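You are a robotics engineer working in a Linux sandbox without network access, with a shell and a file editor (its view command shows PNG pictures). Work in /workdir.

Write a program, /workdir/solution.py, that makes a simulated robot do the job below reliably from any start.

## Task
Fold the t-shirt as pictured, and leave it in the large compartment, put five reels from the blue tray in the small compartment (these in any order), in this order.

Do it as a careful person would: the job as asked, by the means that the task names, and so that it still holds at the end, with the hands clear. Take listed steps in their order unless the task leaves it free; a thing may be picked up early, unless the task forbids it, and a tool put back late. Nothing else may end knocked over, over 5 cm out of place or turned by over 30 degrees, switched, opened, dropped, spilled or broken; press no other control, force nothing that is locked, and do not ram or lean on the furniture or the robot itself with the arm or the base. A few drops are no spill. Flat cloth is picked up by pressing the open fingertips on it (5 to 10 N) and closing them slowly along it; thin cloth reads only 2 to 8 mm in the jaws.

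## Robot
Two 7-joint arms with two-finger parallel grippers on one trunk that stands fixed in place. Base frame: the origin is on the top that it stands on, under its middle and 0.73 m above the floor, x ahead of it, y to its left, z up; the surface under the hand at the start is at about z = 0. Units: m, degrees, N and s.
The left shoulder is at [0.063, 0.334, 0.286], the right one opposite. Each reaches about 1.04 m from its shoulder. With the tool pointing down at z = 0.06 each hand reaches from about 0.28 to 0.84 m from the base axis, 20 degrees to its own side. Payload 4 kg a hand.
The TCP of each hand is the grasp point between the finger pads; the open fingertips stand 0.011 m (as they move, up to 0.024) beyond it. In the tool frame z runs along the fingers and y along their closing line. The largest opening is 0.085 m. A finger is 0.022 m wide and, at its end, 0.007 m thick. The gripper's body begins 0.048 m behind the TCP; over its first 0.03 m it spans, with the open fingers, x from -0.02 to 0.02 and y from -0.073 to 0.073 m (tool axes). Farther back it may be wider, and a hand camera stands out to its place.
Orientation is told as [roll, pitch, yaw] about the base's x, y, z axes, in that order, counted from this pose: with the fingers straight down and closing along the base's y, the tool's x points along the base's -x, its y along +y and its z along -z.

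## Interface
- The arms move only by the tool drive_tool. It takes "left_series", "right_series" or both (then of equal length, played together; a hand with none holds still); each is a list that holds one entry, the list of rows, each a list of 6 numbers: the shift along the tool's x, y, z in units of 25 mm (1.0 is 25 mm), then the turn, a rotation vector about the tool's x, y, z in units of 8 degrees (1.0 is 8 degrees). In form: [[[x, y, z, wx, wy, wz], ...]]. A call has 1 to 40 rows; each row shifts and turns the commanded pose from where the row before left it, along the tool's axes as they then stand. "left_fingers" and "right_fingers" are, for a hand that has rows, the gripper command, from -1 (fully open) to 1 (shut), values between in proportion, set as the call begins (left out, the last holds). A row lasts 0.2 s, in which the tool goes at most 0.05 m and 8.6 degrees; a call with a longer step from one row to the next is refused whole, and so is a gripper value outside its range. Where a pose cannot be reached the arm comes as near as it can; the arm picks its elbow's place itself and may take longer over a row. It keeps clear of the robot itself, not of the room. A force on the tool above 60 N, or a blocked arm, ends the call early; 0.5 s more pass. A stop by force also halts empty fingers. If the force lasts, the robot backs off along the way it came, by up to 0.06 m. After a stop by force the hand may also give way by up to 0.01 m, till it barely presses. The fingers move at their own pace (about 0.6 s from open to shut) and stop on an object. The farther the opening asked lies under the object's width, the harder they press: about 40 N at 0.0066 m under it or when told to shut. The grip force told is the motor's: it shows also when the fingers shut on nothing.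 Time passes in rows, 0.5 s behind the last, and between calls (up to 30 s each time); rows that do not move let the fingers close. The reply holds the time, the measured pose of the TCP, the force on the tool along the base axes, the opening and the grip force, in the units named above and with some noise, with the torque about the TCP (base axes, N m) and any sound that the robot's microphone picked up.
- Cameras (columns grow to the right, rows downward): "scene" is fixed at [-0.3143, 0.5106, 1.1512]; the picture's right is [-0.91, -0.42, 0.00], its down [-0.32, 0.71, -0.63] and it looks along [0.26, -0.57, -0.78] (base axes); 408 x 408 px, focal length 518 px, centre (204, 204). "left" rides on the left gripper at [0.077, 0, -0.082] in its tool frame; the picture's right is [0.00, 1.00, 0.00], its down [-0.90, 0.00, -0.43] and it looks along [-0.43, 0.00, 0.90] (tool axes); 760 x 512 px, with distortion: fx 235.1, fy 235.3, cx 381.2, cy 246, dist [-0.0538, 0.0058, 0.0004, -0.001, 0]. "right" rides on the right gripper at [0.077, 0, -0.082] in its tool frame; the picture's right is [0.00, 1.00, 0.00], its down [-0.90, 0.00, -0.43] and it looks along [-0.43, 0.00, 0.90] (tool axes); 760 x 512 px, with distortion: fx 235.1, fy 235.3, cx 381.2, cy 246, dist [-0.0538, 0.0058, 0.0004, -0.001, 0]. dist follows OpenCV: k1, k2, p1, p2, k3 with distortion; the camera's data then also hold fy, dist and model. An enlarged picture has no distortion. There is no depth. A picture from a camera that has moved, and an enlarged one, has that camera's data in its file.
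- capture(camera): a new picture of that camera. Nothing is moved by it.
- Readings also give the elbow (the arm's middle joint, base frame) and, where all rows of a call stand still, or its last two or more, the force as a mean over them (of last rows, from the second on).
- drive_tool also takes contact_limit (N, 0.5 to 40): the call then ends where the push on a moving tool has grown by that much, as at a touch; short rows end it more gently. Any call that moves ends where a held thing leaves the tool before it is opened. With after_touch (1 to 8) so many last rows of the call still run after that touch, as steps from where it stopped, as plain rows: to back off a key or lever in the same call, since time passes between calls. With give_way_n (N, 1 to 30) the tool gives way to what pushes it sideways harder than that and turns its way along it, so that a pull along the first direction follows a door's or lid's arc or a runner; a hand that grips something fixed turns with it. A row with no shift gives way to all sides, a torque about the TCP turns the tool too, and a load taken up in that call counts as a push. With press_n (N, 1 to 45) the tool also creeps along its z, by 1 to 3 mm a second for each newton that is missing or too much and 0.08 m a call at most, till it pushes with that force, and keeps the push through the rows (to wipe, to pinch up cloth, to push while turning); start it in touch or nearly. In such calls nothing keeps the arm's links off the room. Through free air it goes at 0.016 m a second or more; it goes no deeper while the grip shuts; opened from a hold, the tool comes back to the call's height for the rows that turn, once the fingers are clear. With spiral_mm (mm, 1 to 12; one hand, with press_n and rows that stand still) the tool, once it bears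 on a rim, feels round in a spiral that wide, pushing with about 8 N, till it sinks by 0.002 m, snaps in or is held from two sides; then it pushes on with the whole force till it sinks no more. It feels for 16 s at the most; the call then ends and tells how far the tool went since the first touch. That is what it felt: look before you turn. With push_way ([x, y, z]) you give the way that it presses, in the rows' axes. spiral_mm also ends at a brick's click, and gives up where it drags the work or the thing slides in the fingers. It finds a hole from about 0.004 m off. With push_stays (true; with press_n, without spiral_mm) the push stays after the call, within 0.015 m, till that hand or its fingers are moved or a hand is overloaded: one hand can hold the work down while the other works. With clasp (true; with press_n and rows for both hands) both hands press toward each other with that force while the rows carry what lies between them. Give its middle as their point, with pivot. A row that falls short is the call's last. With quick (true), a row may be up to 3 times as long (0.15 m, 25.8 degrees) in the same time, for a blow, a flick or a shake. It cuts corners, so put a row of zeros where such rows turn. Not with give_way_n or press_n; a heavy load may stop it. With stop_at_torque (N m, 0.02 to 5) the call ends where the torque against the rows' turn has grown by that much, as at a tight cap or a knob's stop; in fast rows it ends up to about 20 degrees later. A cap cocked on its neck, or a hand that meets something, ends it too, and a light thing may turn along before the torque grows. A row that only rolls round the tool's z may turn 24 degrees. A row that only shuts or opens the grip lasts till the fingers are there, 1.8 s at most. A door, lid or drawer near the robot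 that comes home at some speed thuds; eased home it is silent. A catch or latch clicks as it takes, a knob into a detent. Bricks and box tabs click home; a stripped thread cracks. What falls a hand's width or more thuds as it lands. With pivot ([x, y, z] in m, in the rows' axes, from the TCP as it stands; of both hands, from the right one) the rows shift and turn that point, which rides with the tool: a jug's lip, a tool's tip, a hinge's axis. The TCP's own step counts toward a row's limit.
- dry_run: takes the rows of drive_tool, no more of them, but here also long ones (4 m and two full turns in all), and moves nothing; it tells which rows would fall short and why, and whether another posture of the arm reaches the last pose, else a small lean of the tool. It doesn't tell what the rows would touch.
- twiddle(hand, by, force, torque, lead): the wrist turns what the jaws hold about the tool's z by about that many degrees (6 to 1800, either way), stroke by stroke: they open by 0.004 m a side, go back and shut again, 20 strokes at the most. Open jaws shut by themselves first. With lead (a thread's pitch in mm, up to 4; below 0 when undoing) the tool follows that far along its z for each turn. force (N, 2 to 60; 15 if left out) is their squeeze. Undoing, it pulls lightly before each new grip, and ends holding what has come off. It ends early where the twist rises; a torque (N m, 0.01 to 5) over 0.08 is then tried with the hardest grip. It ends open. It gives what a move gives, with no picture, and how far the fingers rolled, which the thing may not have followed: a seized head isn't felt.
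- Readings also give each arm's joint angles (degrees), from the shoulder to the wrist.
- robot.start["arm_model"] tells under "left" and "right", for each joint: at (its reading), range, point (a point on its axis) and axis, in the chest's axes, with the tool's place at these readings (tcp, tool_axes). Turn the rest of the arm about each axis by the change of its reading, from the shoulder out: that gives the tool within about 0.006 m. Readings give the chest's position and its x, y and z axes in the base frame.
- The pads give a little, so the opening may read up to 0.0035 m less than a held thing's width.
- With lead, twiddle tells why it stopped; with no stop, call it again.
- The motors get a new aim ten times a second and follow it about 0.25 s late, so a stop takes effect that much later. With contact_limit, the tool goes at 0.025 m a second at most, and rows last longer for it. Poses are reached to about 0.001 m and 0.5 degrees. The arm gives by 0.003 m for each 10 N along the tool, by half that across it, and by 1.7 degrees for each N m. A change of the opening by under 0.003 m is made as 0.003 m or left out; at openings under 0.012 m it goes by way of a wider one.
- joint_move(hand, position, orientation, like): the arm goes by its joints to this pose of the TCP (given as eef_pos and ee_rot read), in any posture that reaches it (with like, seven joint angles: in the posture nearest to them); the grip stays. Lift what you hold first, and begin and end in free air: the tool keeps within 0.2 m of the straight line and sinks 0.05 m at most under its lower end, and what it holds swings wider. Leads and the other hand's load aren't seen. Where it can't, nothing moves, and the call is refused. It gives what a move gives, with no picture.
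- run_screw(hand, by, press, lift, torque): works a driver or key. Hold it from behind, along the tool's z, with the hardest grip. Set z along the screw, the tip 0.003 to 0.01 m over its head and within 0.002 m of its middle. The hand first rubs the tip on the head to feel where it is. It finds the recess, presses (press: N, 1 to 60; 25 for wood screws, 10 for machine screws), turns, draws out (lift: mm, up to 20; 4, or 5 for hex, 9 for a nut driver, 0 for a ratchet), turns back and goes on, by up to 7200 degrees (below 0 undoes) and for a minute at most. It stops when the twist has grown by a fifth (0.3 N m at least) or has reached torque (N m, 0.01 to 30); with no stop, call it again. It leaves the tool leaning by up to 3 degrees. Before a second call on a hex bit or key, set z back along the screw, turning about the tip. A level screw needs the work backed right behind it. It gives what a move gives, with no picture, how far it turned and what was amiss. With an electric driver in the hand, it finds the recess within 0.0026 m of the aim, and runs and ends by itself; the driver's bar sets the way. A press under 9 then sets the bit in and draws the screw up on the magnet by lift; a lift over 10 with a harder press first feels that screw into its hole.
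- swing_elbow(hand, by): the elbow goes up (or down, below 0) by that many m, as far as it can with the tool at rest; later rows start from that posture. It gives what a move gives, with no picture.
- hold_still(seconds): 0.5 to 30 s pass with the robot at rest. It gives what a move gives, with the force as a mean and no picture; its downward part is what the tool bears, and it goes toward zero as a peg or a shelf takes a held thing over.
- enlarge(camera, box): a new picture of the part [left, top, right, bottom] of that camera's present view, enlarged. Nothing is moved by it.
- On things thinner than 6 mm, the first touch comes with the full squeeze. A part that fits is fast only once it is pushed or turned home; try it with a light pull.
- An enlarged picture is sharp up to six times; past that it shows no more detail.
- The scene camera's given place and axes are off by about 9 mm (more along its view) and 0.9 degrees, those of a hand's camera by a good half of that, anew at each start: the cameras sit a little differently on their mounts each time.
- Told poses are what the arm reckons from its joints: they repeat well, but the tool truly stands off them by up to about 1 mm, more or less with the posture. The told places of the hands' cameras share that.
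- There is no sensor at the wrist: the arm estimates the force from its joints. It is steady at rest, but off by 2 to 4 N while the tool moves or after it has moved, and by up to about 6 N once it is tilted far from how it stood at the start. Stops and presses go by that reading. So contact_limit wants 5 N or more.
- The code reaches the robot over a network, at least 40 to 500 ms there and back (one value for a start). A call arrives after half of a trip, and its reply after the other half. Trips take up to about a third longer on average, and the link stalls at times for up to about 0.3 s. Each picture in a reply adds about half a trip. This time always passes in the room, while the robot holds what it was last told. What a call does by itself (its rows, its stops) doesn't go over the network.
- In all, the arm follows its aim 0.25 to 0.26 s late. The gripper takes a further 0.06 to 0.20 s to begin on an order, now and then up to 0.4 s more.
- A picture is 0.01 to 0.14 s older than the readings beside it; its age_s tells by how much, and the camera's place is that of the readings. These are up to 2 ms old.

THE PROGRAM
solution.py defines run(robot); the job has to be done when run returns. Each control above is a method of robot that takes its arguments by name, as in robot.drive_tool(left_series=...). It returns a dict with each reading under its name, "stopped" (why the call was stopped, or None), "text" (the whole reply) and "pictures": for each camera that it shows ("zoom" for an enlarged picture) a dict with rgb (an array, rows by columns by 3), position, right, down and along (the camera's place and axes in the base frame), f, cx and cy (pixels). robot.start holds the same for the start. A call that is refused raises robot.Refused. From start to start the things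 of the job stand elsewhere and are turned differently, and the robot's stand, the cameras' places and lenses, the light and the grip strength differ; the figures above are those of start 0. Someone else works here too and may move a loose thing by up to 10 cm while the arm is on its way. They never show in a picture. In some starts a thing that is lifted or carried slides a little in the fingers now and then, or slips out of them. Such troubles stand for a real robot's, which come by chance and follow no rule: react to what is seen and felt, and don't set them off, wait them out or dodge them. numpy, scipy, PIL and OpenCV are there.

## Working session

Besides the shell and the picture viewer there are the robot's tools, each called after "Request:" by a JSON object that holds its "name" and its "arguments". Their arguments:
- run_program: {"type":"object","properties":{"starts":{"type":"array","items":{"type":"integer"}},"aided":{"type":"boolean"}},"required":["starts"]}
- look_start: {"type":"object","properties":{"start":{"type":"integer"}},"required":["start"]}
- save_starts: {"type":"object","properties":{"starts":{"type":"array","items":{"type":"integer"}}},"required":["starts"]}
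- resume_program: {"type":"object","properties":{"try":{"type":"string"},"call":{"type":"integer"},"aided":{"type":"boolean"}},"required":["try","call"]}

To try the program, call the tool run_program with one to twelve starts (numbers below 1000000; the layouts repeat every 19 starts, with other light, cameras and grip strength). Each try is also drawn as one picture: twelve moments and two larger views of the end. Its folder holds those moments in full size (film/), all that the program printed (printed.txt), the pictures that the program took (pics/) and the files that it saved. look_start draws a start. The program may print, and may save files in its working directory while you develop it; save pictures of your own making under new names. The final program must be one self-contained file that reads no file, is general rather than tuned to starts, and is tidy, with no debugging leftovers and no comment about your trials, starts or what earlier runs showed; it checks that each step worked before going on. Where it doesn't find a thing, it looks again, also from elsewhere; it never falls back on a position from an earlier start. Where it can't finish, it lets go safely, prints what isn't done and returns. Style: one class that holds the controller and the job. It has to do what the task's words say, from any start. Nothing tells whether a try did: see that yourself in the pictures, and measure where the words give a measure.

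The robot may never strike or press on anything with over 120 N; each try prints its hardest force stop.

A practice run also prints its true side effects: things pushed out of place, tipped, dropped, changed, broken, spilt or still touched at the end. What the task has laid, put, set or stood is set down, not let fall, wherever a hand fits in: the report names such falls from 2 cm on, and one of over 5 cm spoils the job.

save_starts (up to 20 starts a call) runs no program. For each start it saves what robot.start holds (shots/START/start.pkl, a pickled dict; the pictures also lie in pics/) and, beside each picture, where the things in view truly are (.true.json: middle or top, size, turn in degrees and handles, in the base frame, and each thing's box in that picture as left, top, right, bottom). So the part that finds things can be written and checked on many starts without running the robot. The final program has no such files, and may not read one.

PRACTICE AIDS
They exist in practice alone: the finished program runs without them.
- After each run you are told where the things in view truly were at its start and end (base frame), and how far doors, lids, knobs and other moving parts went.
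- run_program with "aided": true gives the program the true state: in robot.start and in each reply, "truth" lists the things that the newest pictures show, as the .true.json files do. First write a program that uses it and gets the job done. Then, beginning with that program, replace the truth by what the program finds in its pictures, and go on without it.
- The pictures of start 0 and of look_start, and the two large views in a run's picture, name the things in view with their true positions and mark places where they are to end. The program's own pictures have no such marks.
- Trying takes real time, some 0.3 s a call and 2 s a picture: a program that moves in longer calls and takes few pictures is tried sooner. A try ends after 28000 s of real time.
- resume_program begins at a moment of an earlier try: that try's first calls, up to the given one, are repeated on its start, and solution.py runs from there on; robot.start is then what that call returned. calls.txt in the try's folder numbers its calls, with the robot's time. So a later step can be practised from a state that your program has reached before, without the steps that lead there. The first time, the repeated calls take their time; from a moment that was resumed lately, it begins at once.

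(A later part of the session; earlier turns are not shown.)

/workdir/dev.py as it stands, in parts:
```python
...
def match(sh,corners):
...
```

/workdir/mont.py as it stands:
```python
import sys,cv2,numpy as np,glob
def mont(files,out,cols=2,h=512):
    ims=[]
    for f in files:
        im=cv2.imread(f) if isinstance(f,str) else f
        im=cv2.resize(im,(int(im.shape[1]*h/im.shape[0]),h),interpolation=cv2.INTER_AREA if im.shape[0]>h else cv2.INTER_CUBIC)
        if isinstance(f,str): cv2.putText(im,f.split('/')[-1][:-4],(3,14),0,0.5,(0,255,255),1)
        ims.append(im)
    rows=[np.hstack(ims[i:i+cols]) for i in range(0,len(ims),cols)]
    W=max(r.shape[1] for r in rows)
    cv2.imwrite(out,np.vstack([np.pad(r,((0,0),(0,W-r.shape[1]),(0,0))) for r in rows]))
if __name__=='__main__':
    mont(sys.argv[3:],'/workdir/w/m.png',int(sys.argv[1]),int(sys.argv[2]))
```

Request:
{"name": "run_program", "arguments": {"starts": [31,32,33,34,35,36,37,38,39,40,41,42], "aided": true}}

```text
start 31: the program ran to its end; ended at 616 s after 240 calls; force stops 0; side effects: none; picture: runs/025_start31/film.png
truly, at the start (base frame, m): large compartment top [0.224, -0.607, 0.004], turned -97.0 degrees; pink t-shirt middle [0.186, -0.169, 0.032], its own corners (two of the hem, then the upper outer ends) [[0.265, -0.164, 0.001], [0.193, -0.174, 0.001], [0.137, -0.071, 0.001], [0.241, -0.246, 0.001]], the middle of its top edge [0.102, -0.147, 0.005], 20% lying open; reel middle [0.283, 0.111, 0.015], turned -122.0 degrees; small compartment top [0.05, -0.585, 0.004], turned -97.0 degrees; reel middle [0.195, 0.197, 0.015], turned 163.0 degrees; reel middle [0.263, 0.183, 0.015], turned -147.0 degrees; reel middle [0.215, 0.126, 0.015], turned -172.0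 degrees; reel middle [0.147, 0.14, 0.015], turned 138.0 degrees; folding leaflet middle [0.502, -0.223, 0.133], turned -85.0 degrees
truly, at the end (base frame, m): large compartment top [0.224, -0.607, 0.004], turned -97.0 degrees; pink t-shirt middle [0.429, -0.012, 0.016], its own corners (two of the hem, then the upper outer ends) [[0.404, -0.198, 0.002], [0.282, 0.015, 0.002], [0.491, 0.173, 0.01], [0.537, -0.087, 0.02]], the middle of its top edge [0.426, 0.005, 0.034], 41% lying open; reel middle [0.283, 0.111, 0.015], turned -122.0 degrees; small compartment top [0.05, -0.585, 0.004], turned -97.0 degrees; reel middle [0.195, 0.197, 0.015], turned 163.0 degrees; reel middle [0.263, 0.183, 0.015], turned -147.0 degrees; reel middle [0.215, 0.126, 0.015], turned -172.0 degrees; reel middle [0.147, 0.14, 0.015], turned 138.0 degrees; blue tray middle [0.222, 0.158, 0.005], turned -102.0 degrees; folding leaflet middle [0.504, -0.224, 0.133], turned -85.0 degrees; kit tray middle [0.186, -0.602, 0.011], turned -97.0 degrees
Not done: folding the shirt into the large compartment (the shirt would not lie flat).
The job is not finished.

start 32: the program ran to its end; ended at 616 s after 254 calls; force stops 0; side effects: none; picture: runs/025_start32/film.png
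truly, at the start (base frame, m): large compartment top [0.255, -0.601, 0.004], turned -100.0 degrees; pink t-shirt middle [0.186, -0.169, 0.032], its own corners (two of the hem, then the upper outer ends) [[0.265, -0.164, 0.001], [0.193, -0.174, 0.001], [0.137, -0.071, 0.001], [0.241, -0.246, 0.001]], the middle of its top edge [0.102, -0.147, 0.005], 20% lying open; reel middle [0.184, 0.201, 0.015], turned -141.0 degrees; small compartment top [0.081, -0.571, 0.004], turned -100.0 degrees; reel middle [0.211, 0.132, 0.015], turned -116.0 degrees; reel middle [0.073, 0.146, 0.015], turned 144.0 degrees; reel middle [0.142, 0.139, 0.015], turned -166.0 degrees; reel middle [0.115, 0.208, 0.015], turned 169.0 degrees; folding leaflet middle [0.507, -0.192, 0.133], turned -98.0 degrees; kit tray middle [0.216, -0.594, 0.011], turned -100.0 degrees
truly, at the end (base frame, m): large compartment top [0.255, -0.601, 0.004], turned -100.0 degrees; pink t-shirt middle [0.439, 0.073, 0.015], its own corners (two of the hem, then the upper outer ends) [[0.552, 0.233, 0.032], [0.343, 0.069, 0.005], [0.512, -0.053, 0.004], [0.258, 0.125, 0.009]], the middle of its top edge [0.398, -0.027, 0.002], 38% lying open; reel middle [0.184, 0.201, 0.015], turned -141.0 degrees; small compartment top [0.081, -0.571, 0.004], turned -100.0 degrees; reel middle [0.211, 0.132, 0.015], turned -116.0 degrees; reel middle [0.073, 0.146, 0.015], turned 144.0 degrees; reel middle [0.142, 0.139, 0.015], turned -166.0 degrees; reel middle [0.115, 0.208, 0.015], turned 169.0 degrees; kit tray middle [0.216, -0.594, 0.011], turned -100.0 degrees; blue tray middle [0.146, 0.172, 0.005], turned -96.0 degrees; folding leaflet middle [0.511, -0.182, 0.133], turned -91.0 degrees
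Trying again: stopped in row 8 (right hand): the arm was blocked (hand on the other arm); the commanded pose is now the measured one
Trying again: an arm fell short of its goal
Not done: folding the shirt into the large compartment (the shirt would not lie flat).
The job is not finished.

start 33: the program ran to its end; ended at 442 s after 197 calls; force stops 0; side effects: none; picture: runs/025_start33/film.png
truly, at the start (base frame, m): large compartment top [0.227, -0.608, 0.004], turned -94.0 degrees; pink t-shirt middle [0.192, -0.151, 0.032], its own corners (two of the hem, then the upper outer ends) [[0.113, -0.155, 0.001], [0.185, -0.146, 0.001], [0.241, -0.249, 0.001], [0.137, -0.074, 0.001]], the middle of its top edge [0.276, -0.173, 0.005], 21% lying open; reel middle [0.205, 0.114, 0.015], turned -108.0 degrees; small compartment top [0.052, -0.597, 0.004], turned -94.0 degrees; reel middle [0.099, 0.177, 0.015], turned 177.0 degrees; reel middle [0.168, 0.179, 0.015], turned -133.0 degrees; reel middle [0.136, 0.112, 0.015], turned -158.0 degrees; reel middle [0.066, 0.109, 0.015], turned 152.0 degrees; folding leaflet middle [0.469, -0.243, 0.133], turned -88.0 degrees; kit tray middle [0.188, -0.606, 0.011], turned -94.0 degrees
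truly, at the end (base frame, m): large compartment top [0.227, -0.608, 0.004], turned -94.0 degrees; pink t-shirt middle [0.435, -0.161, 0.016], its own corners (two of the hem, then the upper outer ends) [[0.371, -0.239, 0.051], [0.424, -0.022, 0.014], [0.494, -0.208, 0.028], [0.469, -0.116, 0.008]], the middle of its top edge [0.567, -0.14, 0.002], 30% lying open; reel middle [0.205, 0.114, 0.015], turned -108.0 degrees; small compartment top [0.052, -0.597, 0.004], turned -94.0 degrees; reel middle [0.099, 0.177, 0.015], turned 177.0 degrees; reel middle [0.168, 0.179, 0.015], turned -133.0 degrees; reel middle [0.136, 0.112, 0.015], turned -158.0 degrees; reel middle [0.066, 0.109, 0.015], turned 152.0 degrees; blue tray middle [0.134, 0.145, 0.005], turned -88.0 degrees; kit tray middle [0.188, -0.606, 0.011], turned -94.0 degrees
Trying again: the strip has moved away
ing of the above exception, another exception occurred:

Traceback (most recent call last):
  File "/workdir/dev.py", line 144, in go
    try: f()
         ~^^
  File "built", line 1516, in work
  File "built", line 1489, in attempt
  File "/workdir/dev.py", line 152, in g
    r=f(s,*a,**k)
  File "built", line 1500, in stow_shirt
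  File "/workdir/dev.py", line 152, in g
    r=f(s,*a,**k)
  File "built", line 1310, in pack_shirt
  File "solution.py", line 17, in clear_middle
    def clear_middle(s): raise SystemError('stop')
                         ^^^^^^^^^^^^^^^^^^^^^^^^^
SystemError: stop

start 34: the program ran to its end; ended at 393 s after 167 calls; force stops 0; side effects: none; picture: runs/025_start34/film.png
truly, at the start (base frame, m): pink t-shirt middle [0.186, -0.169, 0.032], its own corners (two of the hem, then the upper outer ends) [[0.265, -0.165, 0.001], [0.193, -0.174, 0.001], [0.137, -0.071, 0.001], [0.241, -0.246, 0.001]], the middle of its top edge [0.102, -0.147, 0.005], 20% lying open; reel middle [0.12, 0.141, 0.015], turned 151.0 degrees; small compartment top [0.01, -0.603, 0.004], turned -89.0 degrees; reel middle [0.259, 0.144, 0.015], turned -109.0 degrees; reel middle [0.223, 0.209, 0.015], turned -134.0 degrees; reel middle [0.154, 0.208, 0.015], turned 176.0 degrees; reel middle [0.19, 0.142, 0.015], turned -159.0 degrees; folding leaflet middle [0.508, -0.278, 0.133], turned -85.0 degrees
truly, at the end (base frame, m): large compartment top [0.186, -0.601, 0.004], turned -89.0 degrees; pink t-shirt middle [0.375, -0.094, 0.008], its own corners (two of the hem, then the upper outer ends) [[0.161, -0.171, 0.004], [0.174, -0.034, 0.007], [0.45, 0.0, 0.001], [0.486, -0.055, 0.011]], the middle of its top edge [0.582, -0.1, 0.002], 63% lying open; reel middle [0.12, 0.141, 0.015], turned 151.0 degrees; small compartment top [0.01, -0.603, 0.004], turned -89.0 degrees; reel middle [0.259, 0.144, 0.015], turned -109.0 degrees; reel middle [0.223, 0.209, 0.015], turned -134.0 degrees; reel middle [0.154, 0.208, 0.015], turned 176.0 degrees; reel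 middle [0.19, 0.142, 0.015], turned -159.0 degrees; kit tray middle [0.147, -0.601, 0.011], turned -89.0 degrees
Trying again: the first side did not fold straight
ing of the above exception, another exception occurred:

Traceback (most recent call last):
  File "/workdir/dev.py", line 144, in go
    try: f()
         ~^^
  File "built", line 1516, in work
  File "built", line 1489, in attempt
  File "/workdir/dev.py", line 152, in g
    r=f(s,*a,**k)
  File "built", line 1500, in stow_shirt
  File "/workdir/dev.py", line 152, in g
    r=f(s,*a,**k)
  File "built", line 1310, in pack_shirt
  File "solution.py", line 17, in clear_middle
    def clear_middle(s): raise SystemError('stop')
                         ^^^^^^^^^^^^^^^^^^^^^^^^^
SystemError: stop

start 35: the program ran to its end; ended at 476 s after 212 calls; force stops 0; side effects: kit tray was pushed out of place; picture: runs/025_start35/film.png
truly, at the start (base frame, m): large compartment top [0.199, -0.579, 0.004], turned -86.0 degrees; pink t-shirt middle [0.192, -0.151, 0.032], its own corners (two of the hem, then the upper outer ends) [[0.113, -0.155, 0.001], [0.185, -0.146, 0.001], [0.241, -0.249, 0.001], [0.137, -0.074, 0.001]], the middle of its top edge [0.276, -0.173, 0.005], 21% lying open; small compartment top [0.024, -0.592, 0.004], turned -86.0 degrees; reel middle [0.109, 0.193, 0.015], turned 173.0 degrees; reel middle [0.141, 0.126, 0.015], turned -162.0 degrees; reel middle [0.178, 0.191, 0.015], turned -137.0 degrees; reel middle [0.21, 0.124, 0.015], turned -112.0 degrees; folding leaflet middle [0.506, -0.32, 0.133], turned -102.0 degrees; kit tray middle [0.161, -0.582, 0.011], turned -86.0 degrees
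truly, at the end (base frame, m): large compartment top [0.408, -0.153, 0.004], turned -90.0 degrees; pink t-shirt middle [0.424, -0.161, 0.018], its own corners (two of the hem, then the upper outer ends) [[0.333, -0.219, 0.009], [0.345, -0.047, 0.006], [0.394, -0.208, 0.02], [0.407, -0.126, 0.02]], the middle of its top edge [0.312, -0.187, 0.006], 29% lying open; reel middle [0.072, 0.128, 0.015], turned 148.0 degrees; small compartment top [0.232, -0.154, 0.004], turned -90.0 degrees; reel middle [0.109, 0.193, 0.015], turned 173.0 degrees; reel middle [0.141, 0.126, 0.015], turned -162.0 degrees; reel middle [0.178, 0.191, 0.015], turned -137.0 degrees; reel middle [0.21, 0.124, 0.015], turned -112.0 degrees; kit tray middle [0.369, -0.153, 0.011], turned -90.0 degrees
truly, parts that move: door lever turns from 0 (shut) to 40 (open) degrees: -0 at the start, -0 to -0 on the way, -0 at the end
Trying again: the shirt in the tray is not neat: it is not true to size, something sticks out, it lies over the compartment's wall
ing of the above exception, another exception occurred:

Traceback (most recent call last):
  File "/workdir/dev.py", line 144, in go
    try: f()
         ~^^
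  File "built", line 1516, in work
  File "built", line 1489, in attempt
  File "/workdir/dev.py", line 152, in g
    r=f(s,*a,**k)
  File "built", line 1500, in stow_shirt
  File "/workdir/dev.py", line 152, in g
    r=f(s,*a,**k)
  File "built", line 1310, in pack_shirt
  File "solution.py", line 17, in clear_middle
    def clear_middle(s): raise SystemError('stop')
                         ^^^^^^^^^^^^^^^^^^^^^^^^^
SystemError: stop

start 36: the program ran to its end; ended at 403 s after 167 calls; force stops 0; side effects: class tee is still touched; picture: runs/025_start36/film.png
truly, at the start (base frame, m): large compartment top [0.261, -0.566, 0.004], turned -82.0 degrees; pink t-shirt middle [0.192, -0.151, 0.032], its own corners (two of the hem, then the upper outer ends) [[0.113, -0.155, 0.001], [0.185, -0.146, 0.001], [0.241, -0.249, 0.001], [0.137, -0.074, 0.001]], the middle of its top edge [0.276, -0.173, 0.005], 21% lying open; reel middle [0.183, 0.122, 0.015], turned 180.0 degrees; reel middle [0.238, 0.172, 0.015], turned -155.0 degrees; reel middle [0.118, 0.146, 0.015], turned 130.0 degrees; reel middle [0.173, 0.196, 0.015], turned 155.0 degrees; reel middle [0.248, 0.099, 0.015], turned -130.0 degrees; folding leaflet middle [0.456, -0.146, 0.133], turned -90.0 degrees; kit tray middle [0.222, -0.571, 0.011], turned -82.0 degrees
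truly, at the end (base frame, m): large compartment top [0.261, -0.566, 0.004], turned -82.0 degrees; pink t-shirt middle [0.367, -0.143, 0.008], its own corners (two of the hem, then the upper outer ends) [[0.15, -0.183, 0.014], [0.159, -0.106, 0.017], [0.442, -0.191, 0.014], [0.463, -0.102, 0.016]], the middle of its top edge [0.565, -0.134, 0.002], 47% lying open; reel middle [0.183, 0.122, 0.015], turned 180.0 degrees; small compartment top [0.087, -0.591, 0.004], turned -82.0 degrees; reel middle [0.238, 0.172, 0.015], turned -155.0 degrees; reel middle [0.118, 0.146, 0.015], turned 130.0 degrees; reel middle [0.173, 0.196, 0.015], turned 155.0 degrees; reel middle [0.248, 0.099, 0.015], turned -130.0 degrees; blue tray middle [0.194, 0.153, 0.005], turned -110.0 degrees; kit tray middle [0.222, -0.571, 0.011], turned -82.0 degrees
Trying again: the left hand has no hold of the cloth
ing of the above exception, another exception occurred:

Traceback (most recent call last):
  File "/workdir/dev.py", line 144, in go
    try: f()
         ~^^
  File "built", line 1516, in work
  File "built", line 1489, in attempt
  File "/workdir/dev.py", line 152, in g
    r=f(s,*a,**k)
  File "built", line 1500, in stow_shirt
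  File "/workdir/dev.py", line 152, in g
    r=f(s,*a,**k)
  File "built", line 1310, in pack_shirt
  File "solution.py", line 17, in clear_middle
    def clear_middle(s): raise SystemError('stop')
                         ^^^^^^^^^^^^^^^^^^^^^^^^^
SystemError: stop

start 37: the program ran to its end; ended at 629 s after 256 calls; force stops 0; side effects: none; picture: runs/025_start37/film.png
truly, at the start (base frame, m): large compartment top [0.266, -0.583, 0.004], turned -79.0 degrees; pink t-shirt middle [0.192, -0.151, 0.032], its own corners (two of the hem, then the upper outer ends) [[0.113, -0.155, 0.001], [0.185, -0.146, 0.001], [0.241, -0.249, 0.001], [0.137, -0.074, 0.001]], the middle of its top edge [0.276, -0.173, 0.005], 21% lying open; reel middle [0.222, 0.189, 0.015], turned -126.0 degrees; reel middle [0.266, 0.129, 0.015], turned -101.0 degrees; reel middle [0.154, 0.179, 0.015], turned -176.0 degrees; reel middle [0.198, 0.119, 0.015], turned -151.0 degrees; reel middle [0.129, 0.108, 0.015], turned 159.0 degrees; folding leaflet middle [0.496, -0.149, 0.133], turned -106.0 degrees; kit tray middle [0.228, -0.591, 0.011], turned -79.0 degrees
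truly, at the end (base frame, m): large compartment top [0.266, -0.583, 0.004], turned -79.0 degrees; pink t-shirt middle [0.518, 0.147, 0.015], its own corners (two of the hem, then the upper outer ends) [[0.624, 0.325, 0.008], [0.372, 0.195, 0.008], [0.536, 0.012, 0.004], [0.603, 0.301, 0.01]], the middle of its top edge [0.449, 0.125, 0.012], 32% lying open; reel middle [0.222, 0.189, 0.015], turned -126.0 degrees; small compartment top [0.094, -0.617, 0.004], turned -79.0 degrees; reel middle [0.266, 0.129, 0.015], turned -101.0 degrees; reel middle [0.154, 0.179, 0.015], turned -176.0 degrees; reel middle [0.198, 0.119, 0.015], turned -151.0 degrees; reel middle [0.129, 0.108, 0.015], turned 159.0 degrees; kit tray middle [0.228, -0.591, 0.011], turned -79.0 degrees; folding leaflet middle [0.502, -0.125, 0.133], turned -91.0 degrees; blue tray middle [0.193, 0.151, 0.005], turned -81.0 degrees
Trying again: a corner of the shirt is not where it should be
Not done: folding the shirt into the large compartment (the shirt would not lie flat).
The job is not finished.
Not done: putting the leaflet back (the leaflet is not where it was seen).

start 38: the program ran to its end; ended at 326 s after 144 calls; force stops 0; side effects: none; picture: runs/025_start38/film.png
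truly, at the start (base frame, m): large compartment top [0.187, -0.588, 0.004], turned -92.0 degrees; pink t-shirt middle [0.192, -0.151, 0.032], its own corners (two of the hem, then the upper outer ends) [[0.113, -0.155, 0.001], [0.185, -0.146, 0.001], [0.241, -0.249, 0.001], [0.137, -0.074, 0.001]], the middle of its top edge [0.276, -0.173, 0.005], 21% lying open; reel middle [0.089, 0.185, 0.015], turned 173.0 degrees; small compartment top [0.011, -0.583, 0.004], turned -92.0 degrees; reel middle [0.053, 0.12, 0.015], turned 148.0 degrees; reel middle [0.159, 0.183, 0.015], turned -137.0 degrees; reel middle [0.192, 0.116, 0.015], turned -112.0 degrees; reel middle [0.122, 0.118, 0.015], turned -162.0 degrees; folding leaflet middle [0.509, -0.284, 0.133], turned -86.0 degrees; blue tray middle [0.123, 0.151, 0.005], turned -92.0 degrees; kit tray middle [0.148, -0.587, 0.011], turned -92.0 degrees
truly, at the end (base frame, m): large compartment top [0.187, -0.588, 0.004], turned -92.0 degrees; pink t-shirt middle [0.388, -0.154, 0.004], its own corners (two of the hem, then the upper outer ends) [[0.161, -0.314, 0.002], [0.176, -0.003, 0.001], [0.489, 0.094, 0.006], [0.491, -0.315, 0.001]], the middle of its top edge [0.584, -0.15, 0.002], 94% lying open; reel middle [0.089, 0.185, 0.015], turned 173.0 degrees; small compartment top [0.011, -0.583, 0.004], turned -92.0 degrees; reel middle [0.053, 0.12, 0.015], turned 148.0 degrees; reel middle [0.159, 0.183, 0.015], turned -137.0 degrees; reel middle [0.192, 0.116, 0.015], turned -112.0 degrees; reel middle [0.122, 0.118, 0.015], turned -162.0 degrees; kit tray middle [0.148, -0.587, 0.011], turned -92.0 degrees; box leaflet middle [0.258, -0.52, -0.192], turned -90.0 degrees
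truly, parts that move: pink box lid flap turns from 90 (shut) to 0 (open) degrees: 0 at the start, 0 to 0 on the way, 0 at the end
Trying again: the left hand has no hold of the cloth
ing of the above exception, another exception occurred:

Traceback (most recent call last):
  File "/workdir/dev.py", line 144, in go
    try: f()
         ~^^
  File "built", line 1516, in work
  File "built", line 1489, in attempt
  File "/workdir/dev.py", line 152, in g
    r=f(s,*a,**k)
  File "built", line 1500, in stow_shirt
  File "/workdir/dev.py", line 152, in g
    r=f(s,*a,**k)
  File "built", line 1310, in pack_shirt
  File "solution.py", line 17, in clear_middle
    def clear_middle(s): raise SystemError('stop')
                         ^^^^^^^^^^^^^^^^^^^^^^^^^
SystemError: stop

start 39: the program ran to its end; ended at 590 s after 259 calls; force stops 0; side effects: none; picture: runs/025_start39/film.png
truly, at the start (base frame, m): large compartment top [0.274, -0.602, 0.004], turned -100.0 degrees; pink t-shirt middle [0.186, -0.169, 0.032], its own corners (two of the hem, then the upper outer ends) [[0.265, -0.164, 0.001], [0.193, -0.174, 0.001], [0.137, -0.071, 0.001], [0.241, -0.246, 0.001]], the middle of its top edge [0.102, -0.147, 0.005], 20% lying open; reel middle [0.122, 0.09, 0.015], turned 155.0 degrees; reel middle [0.22, 0.165, 0.015], turned -130.0 degrees; reel middle [0.151, 0.158, 0.015], turned -180.0 degrees; reel middle [0.26, 0.102, 0.015], turned -105.0 degrees; reel middle [0.191, 0.096, 0.015], turned -155.0 degrees; folding leaflet middle [0.467, -0.177, 0.133], turned -90.0 degrees; kit tray middle [0.236, -0.595, 0.011], turned -100.0 degrees; blue tray middle [0.188, 0.129, 0.005], turned -85.0 degrees
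truly, at the end (base frame, m): large compartment top [0.274, -0.602, 0.004], turned -100.0 degrees; pink t-shirt middle [0.525, -0.181, 0.014], its own corners (two of the hem, then the upper outer ends) [[0.377, -0.188, 0.013], [0.559, -0.39, 0.011], [0.527, -0.367, 0.004], [0.548, 0.093, 0.013]], the middle of its top edge [0.456, -0.134, 0.006], 38% lying open; reel middle [0.122, 0.09, 0.015], turned 155.0 degrees; small compartment top [0.101, -0.57, 0.004], turned -100.0 degrees; reel middle [0.22, 0.165, 0.015], turned -130.0 degrees; reel middle [0.151, 0.158, 0.015], turned -180.0 degrees; reel middle [0.26, 0.102, 0.015], turned -105.0 degrees; reel middle [0.191, 0.096, 0.015], turned -155.0 degrees; folding leaflet middle [0.547, -0.538, 0.133], turned -89.0 degrees; kit tray middle [0.236, -0.595, 0.011], turned -100.0 degrees; blue tray middle [0.188, 0.129, 0.005], turned -85.0 degrees
Trying again: a corner of the shirt is not where it should be
Not done: folding the shirt into the large compartment (the shirt would not lie flat).
The job is not finished.
Not done: putting the leaflet back (the leaflet is not where it was seen).

start 40: the program ran to its end; ended at 488 s after 209 calls; force stops 0; side effects: none; picture: runs/025_start40/film.png
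truly, at the start (base frame, m): pink t-shirt middle [0.192, -0.151, 0.032], its own corners (two of the hem, then the upper outer ends) [[0.113, -0.155, 0.001], [0.185, -0.146, 0.001], [0.241, -0.249, 0.001], [0.137, -0.074, 0.001]], the middle of its top edge [0.276, -0.173, 0.005], 21% lying open; reel middle [0.212, 0.081, 0.015], turned -163.0 degrees; small compartment top [0.025, -0.557, 0.004], turned -98.0 degrees; reel middle [0.143, 0.084, 0.015], turned 147.0 degrees; reel middle [0.25, 0.145, 0.015], turned -138.0 degrees; reel middle [0.181, 0.148, 0.015], turned 172.0 degrees; reel middle [0.281, 0.077, 0.015], turned -113.0 degrees; folding leaflet middle [0.526, -0.262, 0.133], turned -88.0 degrees; kit tray middle [0.16, -0.575, 0.011], turned -98.0 degrees
truly, at the end (base frame, m): large compartment top [0.199, -0.581, 0.004], turned -98.0 degrees; pink t-shirt middle [0.385, -0.118, 0.008], its own corners (two of the hem, then the upper outer ends) [[0.16, -0.161, 0.019], [0.168, -0.008, 0.002], [0.504, 0.079, 0.005], [0.508, -0.155, 0.012]], the middle of its top edge [0.583, -0.163, 0.002], 63% lying open; reel middle [0.212, 0.081, 0.015], turned -163.0 degrees; small compartment top [0.025, -0.557, 0.004], turned -98.0 degrees; reel middle [0.143, 0.084, 0.015], turned 147.0 degrees; reel middle [0.25, 0.145, 0.015], turned -138.0 degrees; reel middle [0.181, 0.148, 0.015], turned 172.0 degrees; reel middle [0.281, 0.077, 0.015], turned -113.0 degrees; kit tray middle [0.16, -0.575, 0.011], turned -98.0 degrees
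Trying again: the first side did not fold straight
ing of the above exception, another exception occurred:

Traceback (most recent call last):
  File "/workdir/dev.py", line 144, in go
    try: f()
         ~^^
  File "built", line 1516, in work
  File "built", line 1489, in attempt
  File "/workdir/dev.py", line 152, in g
    r=f(s,*a,**k)
  File "built", line 1500, in stow_shirt
  File "/workdir/dev.py", line 152, in g
    r=f(s,*a,**k)
  File "built", line 1310, in pack_shirt
  File "solution.py", line 17, in clear_middle
    def clear_middle(s): raise SystemError('stop')
                         ^^^^^^^^^^^^^^^^^^^^^^^^^
SystemError: stop

start 41: the program ran to its end; ended at 577 s after 240 calls; force stops 0; side effects: none; picture: runs/025_start41/film.png
truly, at the start (base frame, m): large compartment top [0.233, -0.529, 0.004], turned -82.0 degrees; pink t-shirt middle [0.186, -0.169, 0.032], its own corners (two of the hem, then the upper outer ends) [[0.265, -0.164, 0.001], [0.193, -0.174, 0.001], [0.137, -0.071, 0.001], [0.241, -0.246, 0.001]], the middle of its top edge [0.102, -0.147, 0.005], 20% lying open; reel middle [0.061, 0.152, 0.015], turned 136.0 degrees; small compartment top [0.058, -0.555, 0.004], turned -82.0 degrees; reel middle [0.11, 0.208, 0.015], turned 161.0 degrees; reel middle [0.177, 0.191, 0.015], turned -149.0 degrees; reel middle [0.195, 0.119, 0.015], turned -124.0 degrees; reel middle [0.128, 0.135, 0.015], turned -174.0 degrees; folding leaflet middle [0.525, -0.19, 0.133], turned -88.0 degrees; kit tray middle [0.194, -0.535, 0.011], turned -82.0 degrees
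truly, at the end (base frame, m): large compartment top [0.233, -0.529, 0.004], turned -82.0 degrees; pink t-shirt middle [0.375, -0.009, 0.013], its own corners (two of the hem, then the upper outer ends) [[0.147, -0.013, 0.002], [0.34, -0.245, 0.005], [0.459, 0.006, 0.004], [0.418, 0.109, 0.001]], the middle of its top edge [0.535, 0.054, 0.015], 55% lying open; reel middle [0.061, 0.152, 0.015], turned 136.0 degrees; small compartment top [0.058, -0.555, 0.004], turned -82.0 degrees; reel middle [0.11, 0.208, 0.015], turned 161.0 degrees; reel middle [0.177, 0.191, 0.015], turned -149.0 degrees; reel middle [0.195, 0.119, 0.015], turned -124.0 degrees; reel middle [0.128, 0.135, 0.015], turned -174.0 degrees; kit tray middle [0.194, -0.535, 0.011], turned -82.0 degrees; folding leaflet middle [0.526, -0.191, 0.133], turned -87.0 degrees; blue tray middle [0.136, 0.167, 0.005], turned -104.0 degrees
Trying again: a corner of the shirt is not where it should be
Not done: folding the shirt into the large compartment (the shirt would not lie flat).
The job is not finished.

start 42: the program ran to its end; ended at 638 s after 259 calls; force stops 0; side effects: none; picture: runs/025_start42/film.png
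truly, at the start (base frame, m): large compartment top [0.245, -0.592, 0.004], turned -90.0 degrees; pink t-shirt middle [0.186, -0.169, 0.032], its own corners (two of the hem, then the upper outer ends) [[0.265, -0.165, 0.001], [0.193, -0.174, 0.001], [0.137, -0.071, 0.001], [0.241, -0.246, 0.001]], the middle of its top edge [0.102, -0.147, 0.005], 20% lying open; reel middle [0.232, 0.114, 0.015], turned -110.0 degrees; small compartment top [0.069, -0.592, 0.004], turned -90.0 degrees; reel middle [0.163, 0.114, 0.015], turned -160.0 degrees; reel middle [0.128, 0.18, 0.015], turned 175.0 degrees; reel middle [0.094, 0.114, 0.015], turned 150.0 degrees; reel middle [0.198, 0.18, 0.015], turned -135.0 degrees; folding leaflet middle [0.518, -0.234, 0.133], turned -98.0 degrees; blue tray middle [0.163, 0.147, 0.005], turned -90.0 degrees; kit tray middle [0.206, -0.592, 0.011], turned -90.0 degrees
truly, at the end (base frame, m): large compartment top [0.245, -0.592, 0.004], turned -90.0 degrees; pink t-shirt middle [0.505, -0.151, 0.01], its own corners (two of the hem, then the upper outer ends) [[0.584, 0.095, 0.008], [0.37, -0.129, 0.008], [0.572, -0.404, 0.029], [0.332, -0.062, 0.003]], the middle of its top edge [0.564, -0.163, 0.006], 45% lying open; reel middle [0.232, 0.114, 0.015], turned -110.0 degrees; small compartment top [0.069, -0.592, 0.004], turned -90.0 degrees; reel middle [0.163, 0.114, 0.015], turned -160.0 degrees; reel middle [0.128, 0.18, 0.015], turned 175.0 degrees; reel middle [0.094, 0.114, 0.015], turned 150.0 degrees; reel middle [0.198, 0.18, 0.015], turned -135.0 degrees; folding leaflet middle [0.547, -0.541, 0.133], turned -90.0 degrees; kit tray middle [0.206, -0.592, 0.011], turned -90.0 degrees; blue tray middle [0.163, 0.147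, 0.005], turned -90.0 degrees
Trying again: stopped in row 4 (right hand): the held thing left the tool; the commanded pose is now the measured one
Not done: folding the shirt into the large compartment (the shirt would not lie flat).
The job is not finished.
Not done: putting the leaflet back (the leaflet is not where it was seen).
```

```bash
cd /workdir; cat summ.py after.py show.sh; python summ.py '025*' | cut -c1-420
```

```text
import sys,glob,re
# one line per start: the chain of steps
for R in sorted(glob.glob('/workdir/runs/'+sys.argv[1])):
    out=[]; L=open(R+'/log.txt').read().split('\n')
    for l in L:
        m=re.match(r'>+ (\w+) @(\d+) (\d+)s',l)
        if m and m[1] in 'shake_out take_sleeves lay_by_hem swap_hem fold_sides fold_hem turn_into_tray inspect pack_reels return_tray return_leaflet look_for shift'.split(): out.append(f"{m[1].replace('_','')[:7]}@{m[2]}")
        if m and m[1]=='draw_out': out.append('d')
        m=re.match(r'<+ (\w+) FAILED @(\d+) (.*)',l)
        if m and not (out and out[-1].startswith('!') and f'@{m[2]}' in out[-1]): out.append(f"!{m[1]}@{m[2]}({' '.join(m[3].split()[1:4])})")
    print(R.split('/')[-1][4:],re.findall(r'#\d+ (\d+s/\d+)','\n'.join(L))[-1],' '.join(out))
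import sys,glob,re,cv2
from mont import mont
# snapshots of the spread loop that follow a given step
pat,step,cols,h=sys.argv[1],sys.argv[2],int(sys.argv[3]),int(sys.argv[4])
ims=[]
for R in sorted(glob.glob('/workdir/runs/'+pat)):
    L=open(R+'/log.txt').read().split('\n'); on=False
    for i,l in enumerate(L):
        if re.match(r'>>>> (%s) '%step,l): on=True
        elif re.match(r'>>>> (shake_out|take_sleeves|lay_by_hem|recover)',l) or 'FAILED' in l: on=False
        if on and l.startswith('   shirt s') and L[i+1].startswith('   match 4'):
            f=l.split()[1]; im=cv2.imread(R+'/'+f)[:560,70:730]; nxt=[m.split()[1] for m in L[i:] if m.startswith('>')][:1]
            t=f"{R[-2:]} {f[:4]} {' '.join(L[i+1].split()[2:])} {L[i+2].split()[-1] if 'settle' in L[i+2] else ''} {nxt[0][:8] if nxt else ''}"
            cv2.putText(im,t,(3,545),0,0.68,(255,0,0),2); ims.append(im); on=False
print(len(ims)); a=int(sys.argv[5]) if len(sys.argv)>5 else 0
mont(ims[a:a+24],'/workdir/w/m.png',cols,h)
#!/bin/bash
# compact log of a run: show.sh RUNDIR-pattern [all]
for R in $(ls -d /workdir/runs/$1); do echo "=== $R"; if [ -n "$2" ]; then sed 's/ q\[[^]]*\]//' $R/log.txt | cut -c1-200; else grep -vE '^#[0-9]+ [0-9/s]+ [^S]*$' $R/log.txt | sed 's/ q\[[^]]*\]//' | cut -c1-200; fi; tail -5 $R/printed.txt; done
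start31 616s/3844 shakeou@45 d d shakeou@73 d d takesle@101 laybyhe@111 laybyhe@124 laybyhe@138 laybyhe@151 laybyhe@164 shakeou@177 d takesle@195 !spread@202(shirt would not) returnl@205 lookfor@228
start32 616s/4417 shakeou@45 d d !draw_out@60(in row 8) d shakeou@70 d laybyhe@88 laybyhe@101 laybyhe@111 laybyhe@125 shakeou@138 d !draw_out@142(arm fell short) d shakeou@151 d d d d d shakeou@213 d !spread@226(shirt would not) returnl@229
start33 442s/3317 shakeou@44 d d d d takesle@94 laybyhe@104 laybyhe@117 laybyhe@130 foldsid@144 foldhem@180 !fold_hem@187(strip has moved) !put_down_cloth@188(arm fell short) !put_down_cloth@189(arm fell short) !put_down_cloth@190(arm fell short)
start34 393s/2633 shakeou@45 d d takesle@74 laybyhe@84 laybyhe@97 laybyhe@107 laybyhe@121 laybyhe@134 foldsid@148 !fold_sides@166(first side did)
start35 476s/3356 shakeou@44 d d takesle@72 laybyhe@82 laybyhe@95 laybyhe@108 foldsid@122 foldhem@158 turnint@173 inspect@207
start36 403s/2801 shakeou@45 d d takesle@73 laybyhe@83 laybyhe@96 laybyhe@109 foldsid@122 foldhem@158 !pinch@163(left hand has)
start37 629s/4160 shakeou@44 d d takesle@73 laybyhe@83 laybyhe@96 laybyhe@109 laybyhe@122 laybyhe@136 shakeou@149 d d takesle@177 !take_sleeves@177(corner of the) shakeou@181 d d !spread@205(shirt would not) returnl@208 lookfor@232 lookfor@239 lookfor@245 lookfor@251 !slide_leaflet@255(leaflet is not)
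start38 326s/2182 shakeou@44 d d takesle@73 laybyhe@83 laybyhe@96 laybyhe@109 laybyhe@123 foldsid@136 !pinch@140(left hand has)
start39 590s/4021 shakeou@45 d d shakeou@73 d d shakeou@101 d d shakeou@129 d d shakeou@157 d takesle@175 !take_sleeves@175(corner of the) shakeou@179 d d shakeou@207 d !spread@220(shirt would not) returnl@223 lookfor@236 lookfor@242 lookfor@248 lookfor@254 !slide_leaflet@258(leaflet is not)
start40 488s/3325 shakeou@45 d d takesle@73 laybyhe@83 laybyhe@96 laybyhe@109 laybyhe@123 laybyhe@136 shakeou@149 d takesle@167 laybyhe@177 foldsid@190 !fold_sides@208(first side did)
start41 577s/4054 shakeou@45 d d takesle@73 !take_sleeves@73(corner of the) shakeou@77 d shakeou@95 d shakeou@112 d shakeou@130 d shakeou@147 d takesle@164 shakeou@175 d d laybyhe@203 !spread@213(shirt would not) returnl@216
start42 638s/4182 shakeou@45 d d takesle@73 shakeou@84 d takesle@101 laybyhe@112 laybyhe@125 laybyhe@135 !lay_by_hem@140(in row 4) d shakeou@150 d d takesle@178 shakeou@188 d shakeou@206 d !spread@220(shirt would not) returnl@223 lookfor@236 lookfor@242 lookfor@248 lookfor@254 !slide_leaflet@258(leaflet is not)
```

```bash
cd /workdir && cat > lays.py <<'EOF'
import sys,glob,re,cv2
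from mont import mont
pat,cols,h=sys.argv[1],int(sys.argv[2]),int(sys.argv[3]); a=int(sys.argv[4]) if len(sys.argv)>4 else 0
ims=[]
for R in sorted(glob.glob('/workdir/runs/'+pat)):
    L=open(R+'/log.txt').read().split('\n'); on=None; v='swap'
    for i,l in enumerate(L):
        if 'VARIANT' in l: v=l.split()[1]
        if re.match(r'>+ lay_by_hem ',l): on=v; v='swap'
        if on and l.startswith('   shirt s') and L[i+1].startswith('   match 4'):
            f=l.split()[1]; im=cv2.imread(R+'/'+f)[:560,70:730]; fl=[m.split()[1] for m in L[i:i+5] if 'FLATNESS' in m]
            t=f"{R[-2:]} {f[:4]} V{on} {' '.join(L[i+1].split()[2:])} F{''.join(fl)}"
            cv2.putText(im,t,(3,545),0,0.68,(255,0,0),2); ims.append(im); on=None
print(len(ims)); mont(ims[a:a+20],'/workdir/w/m.png',cols,h)
EOF
python lays.py '025*' 5 330; cp w/m.png w/m1.png; python lays.py '025*' 5 330 20; cp w/m.png w/m2.png
```

```text
41
41
```

View /workdir/w/m1.png

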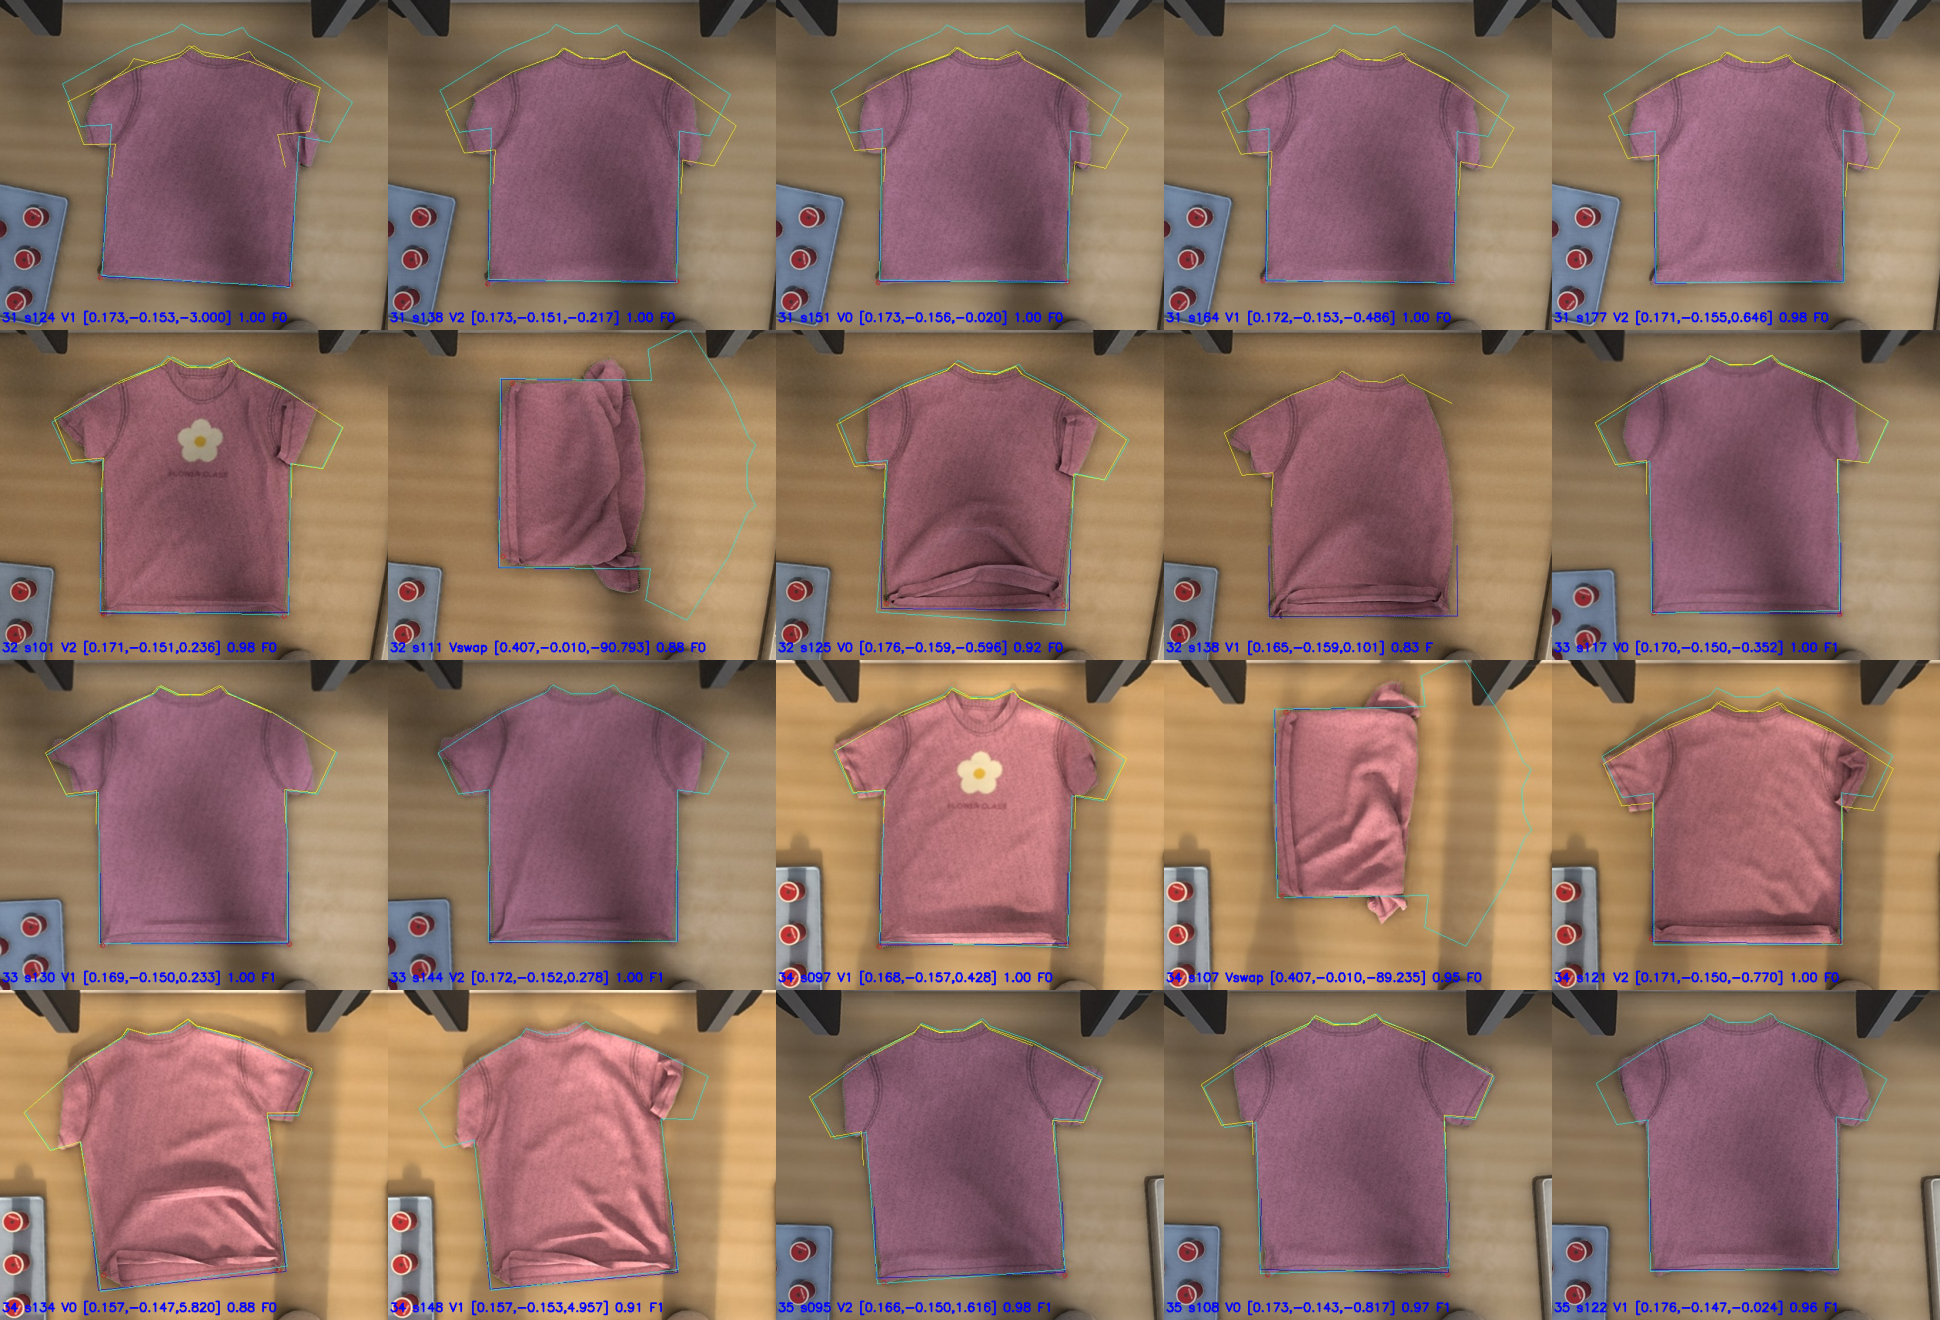

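View /workdir/w/m2.png

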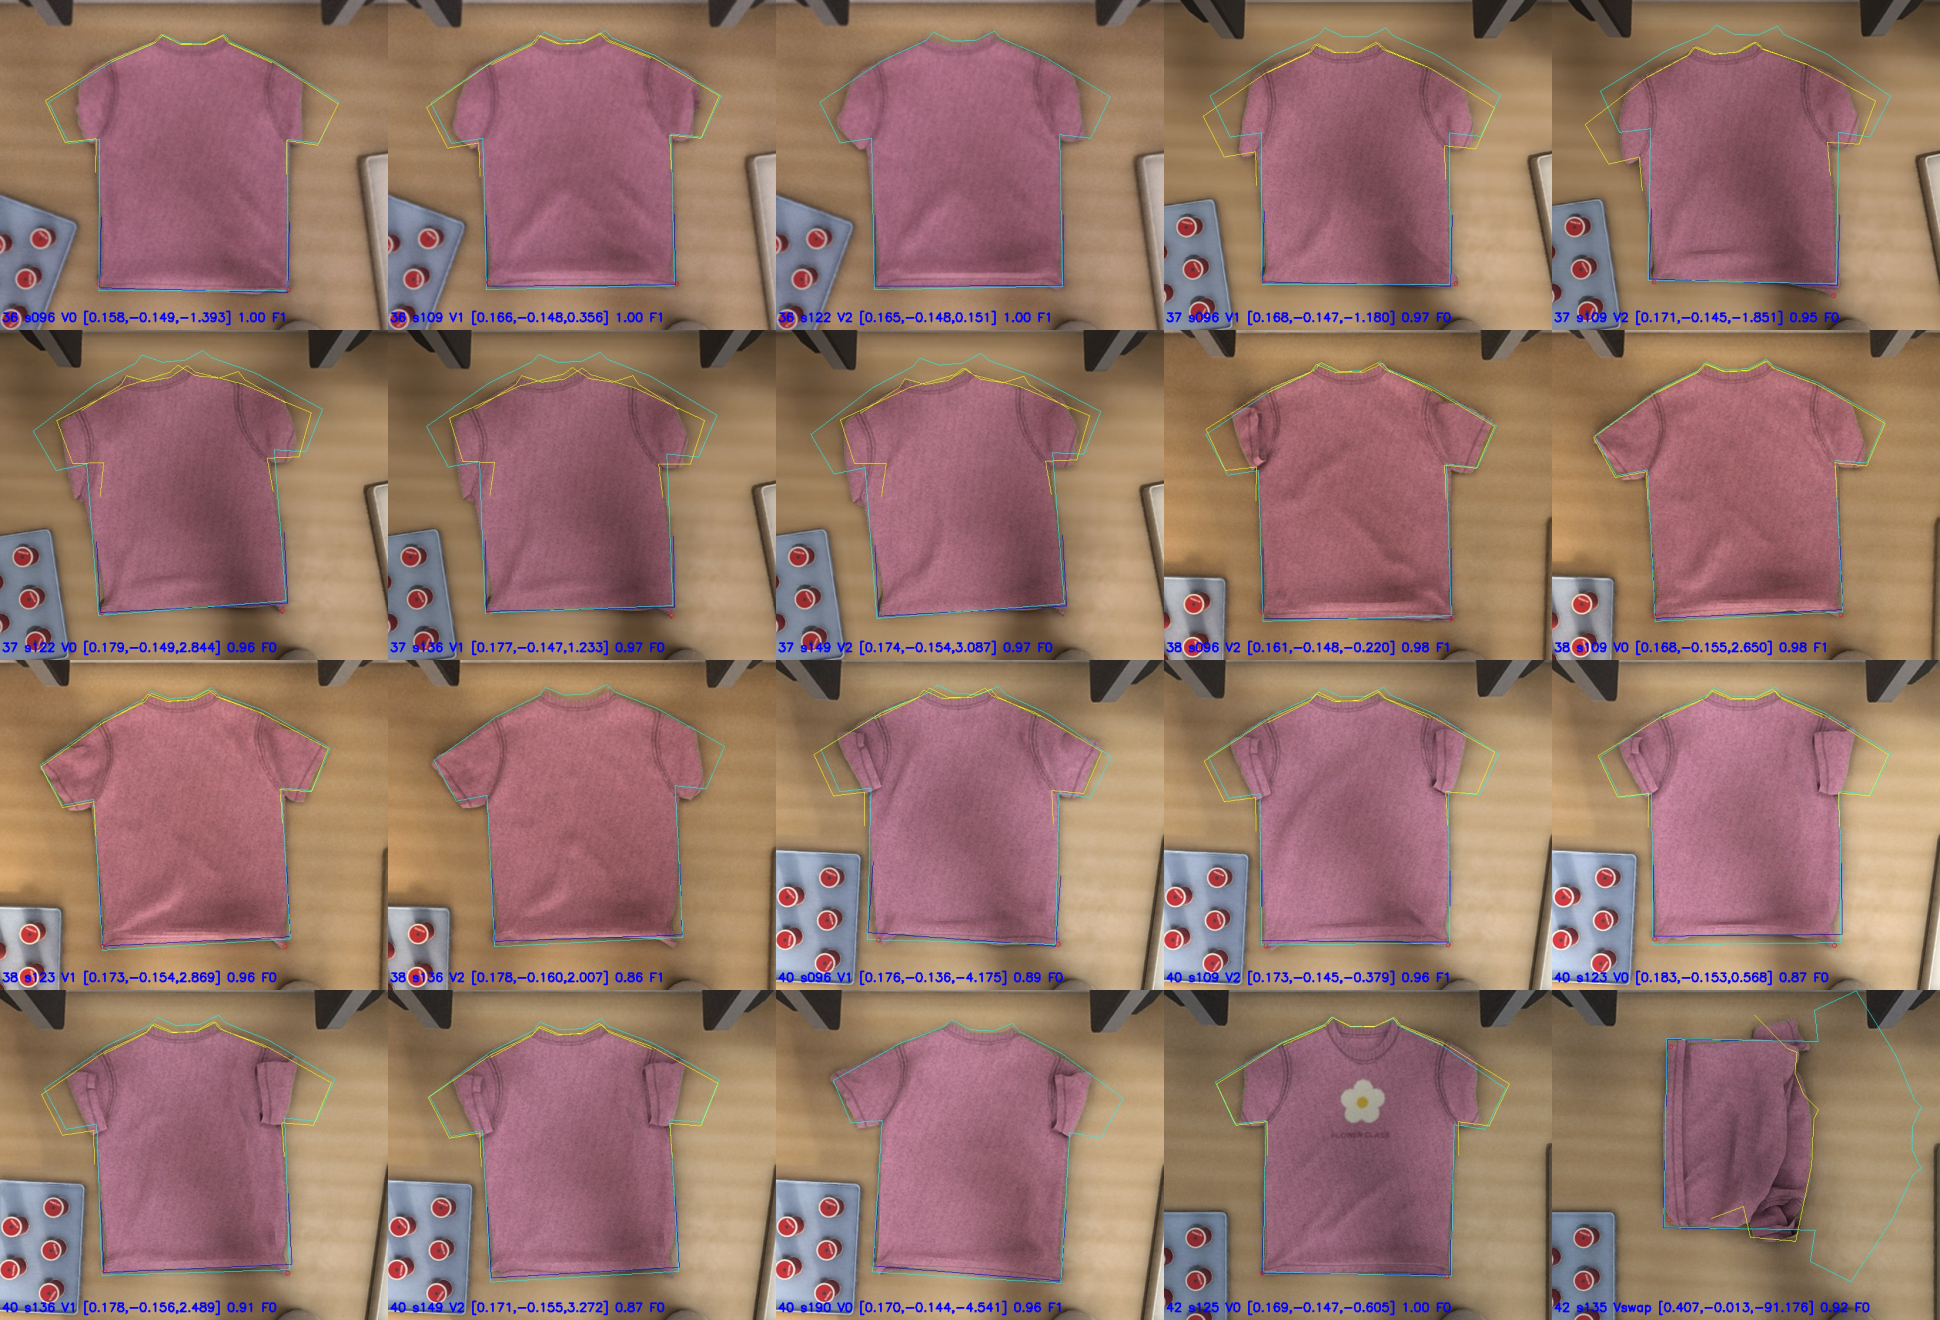

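```bash
cd /workdir && python after.py '025*' take_sleeves 5 330; cp w/m.png w/m1.png; python after.py '025*' shake_out 6 280; cp w/m.png w/m2.png
```

```text
13
31
```

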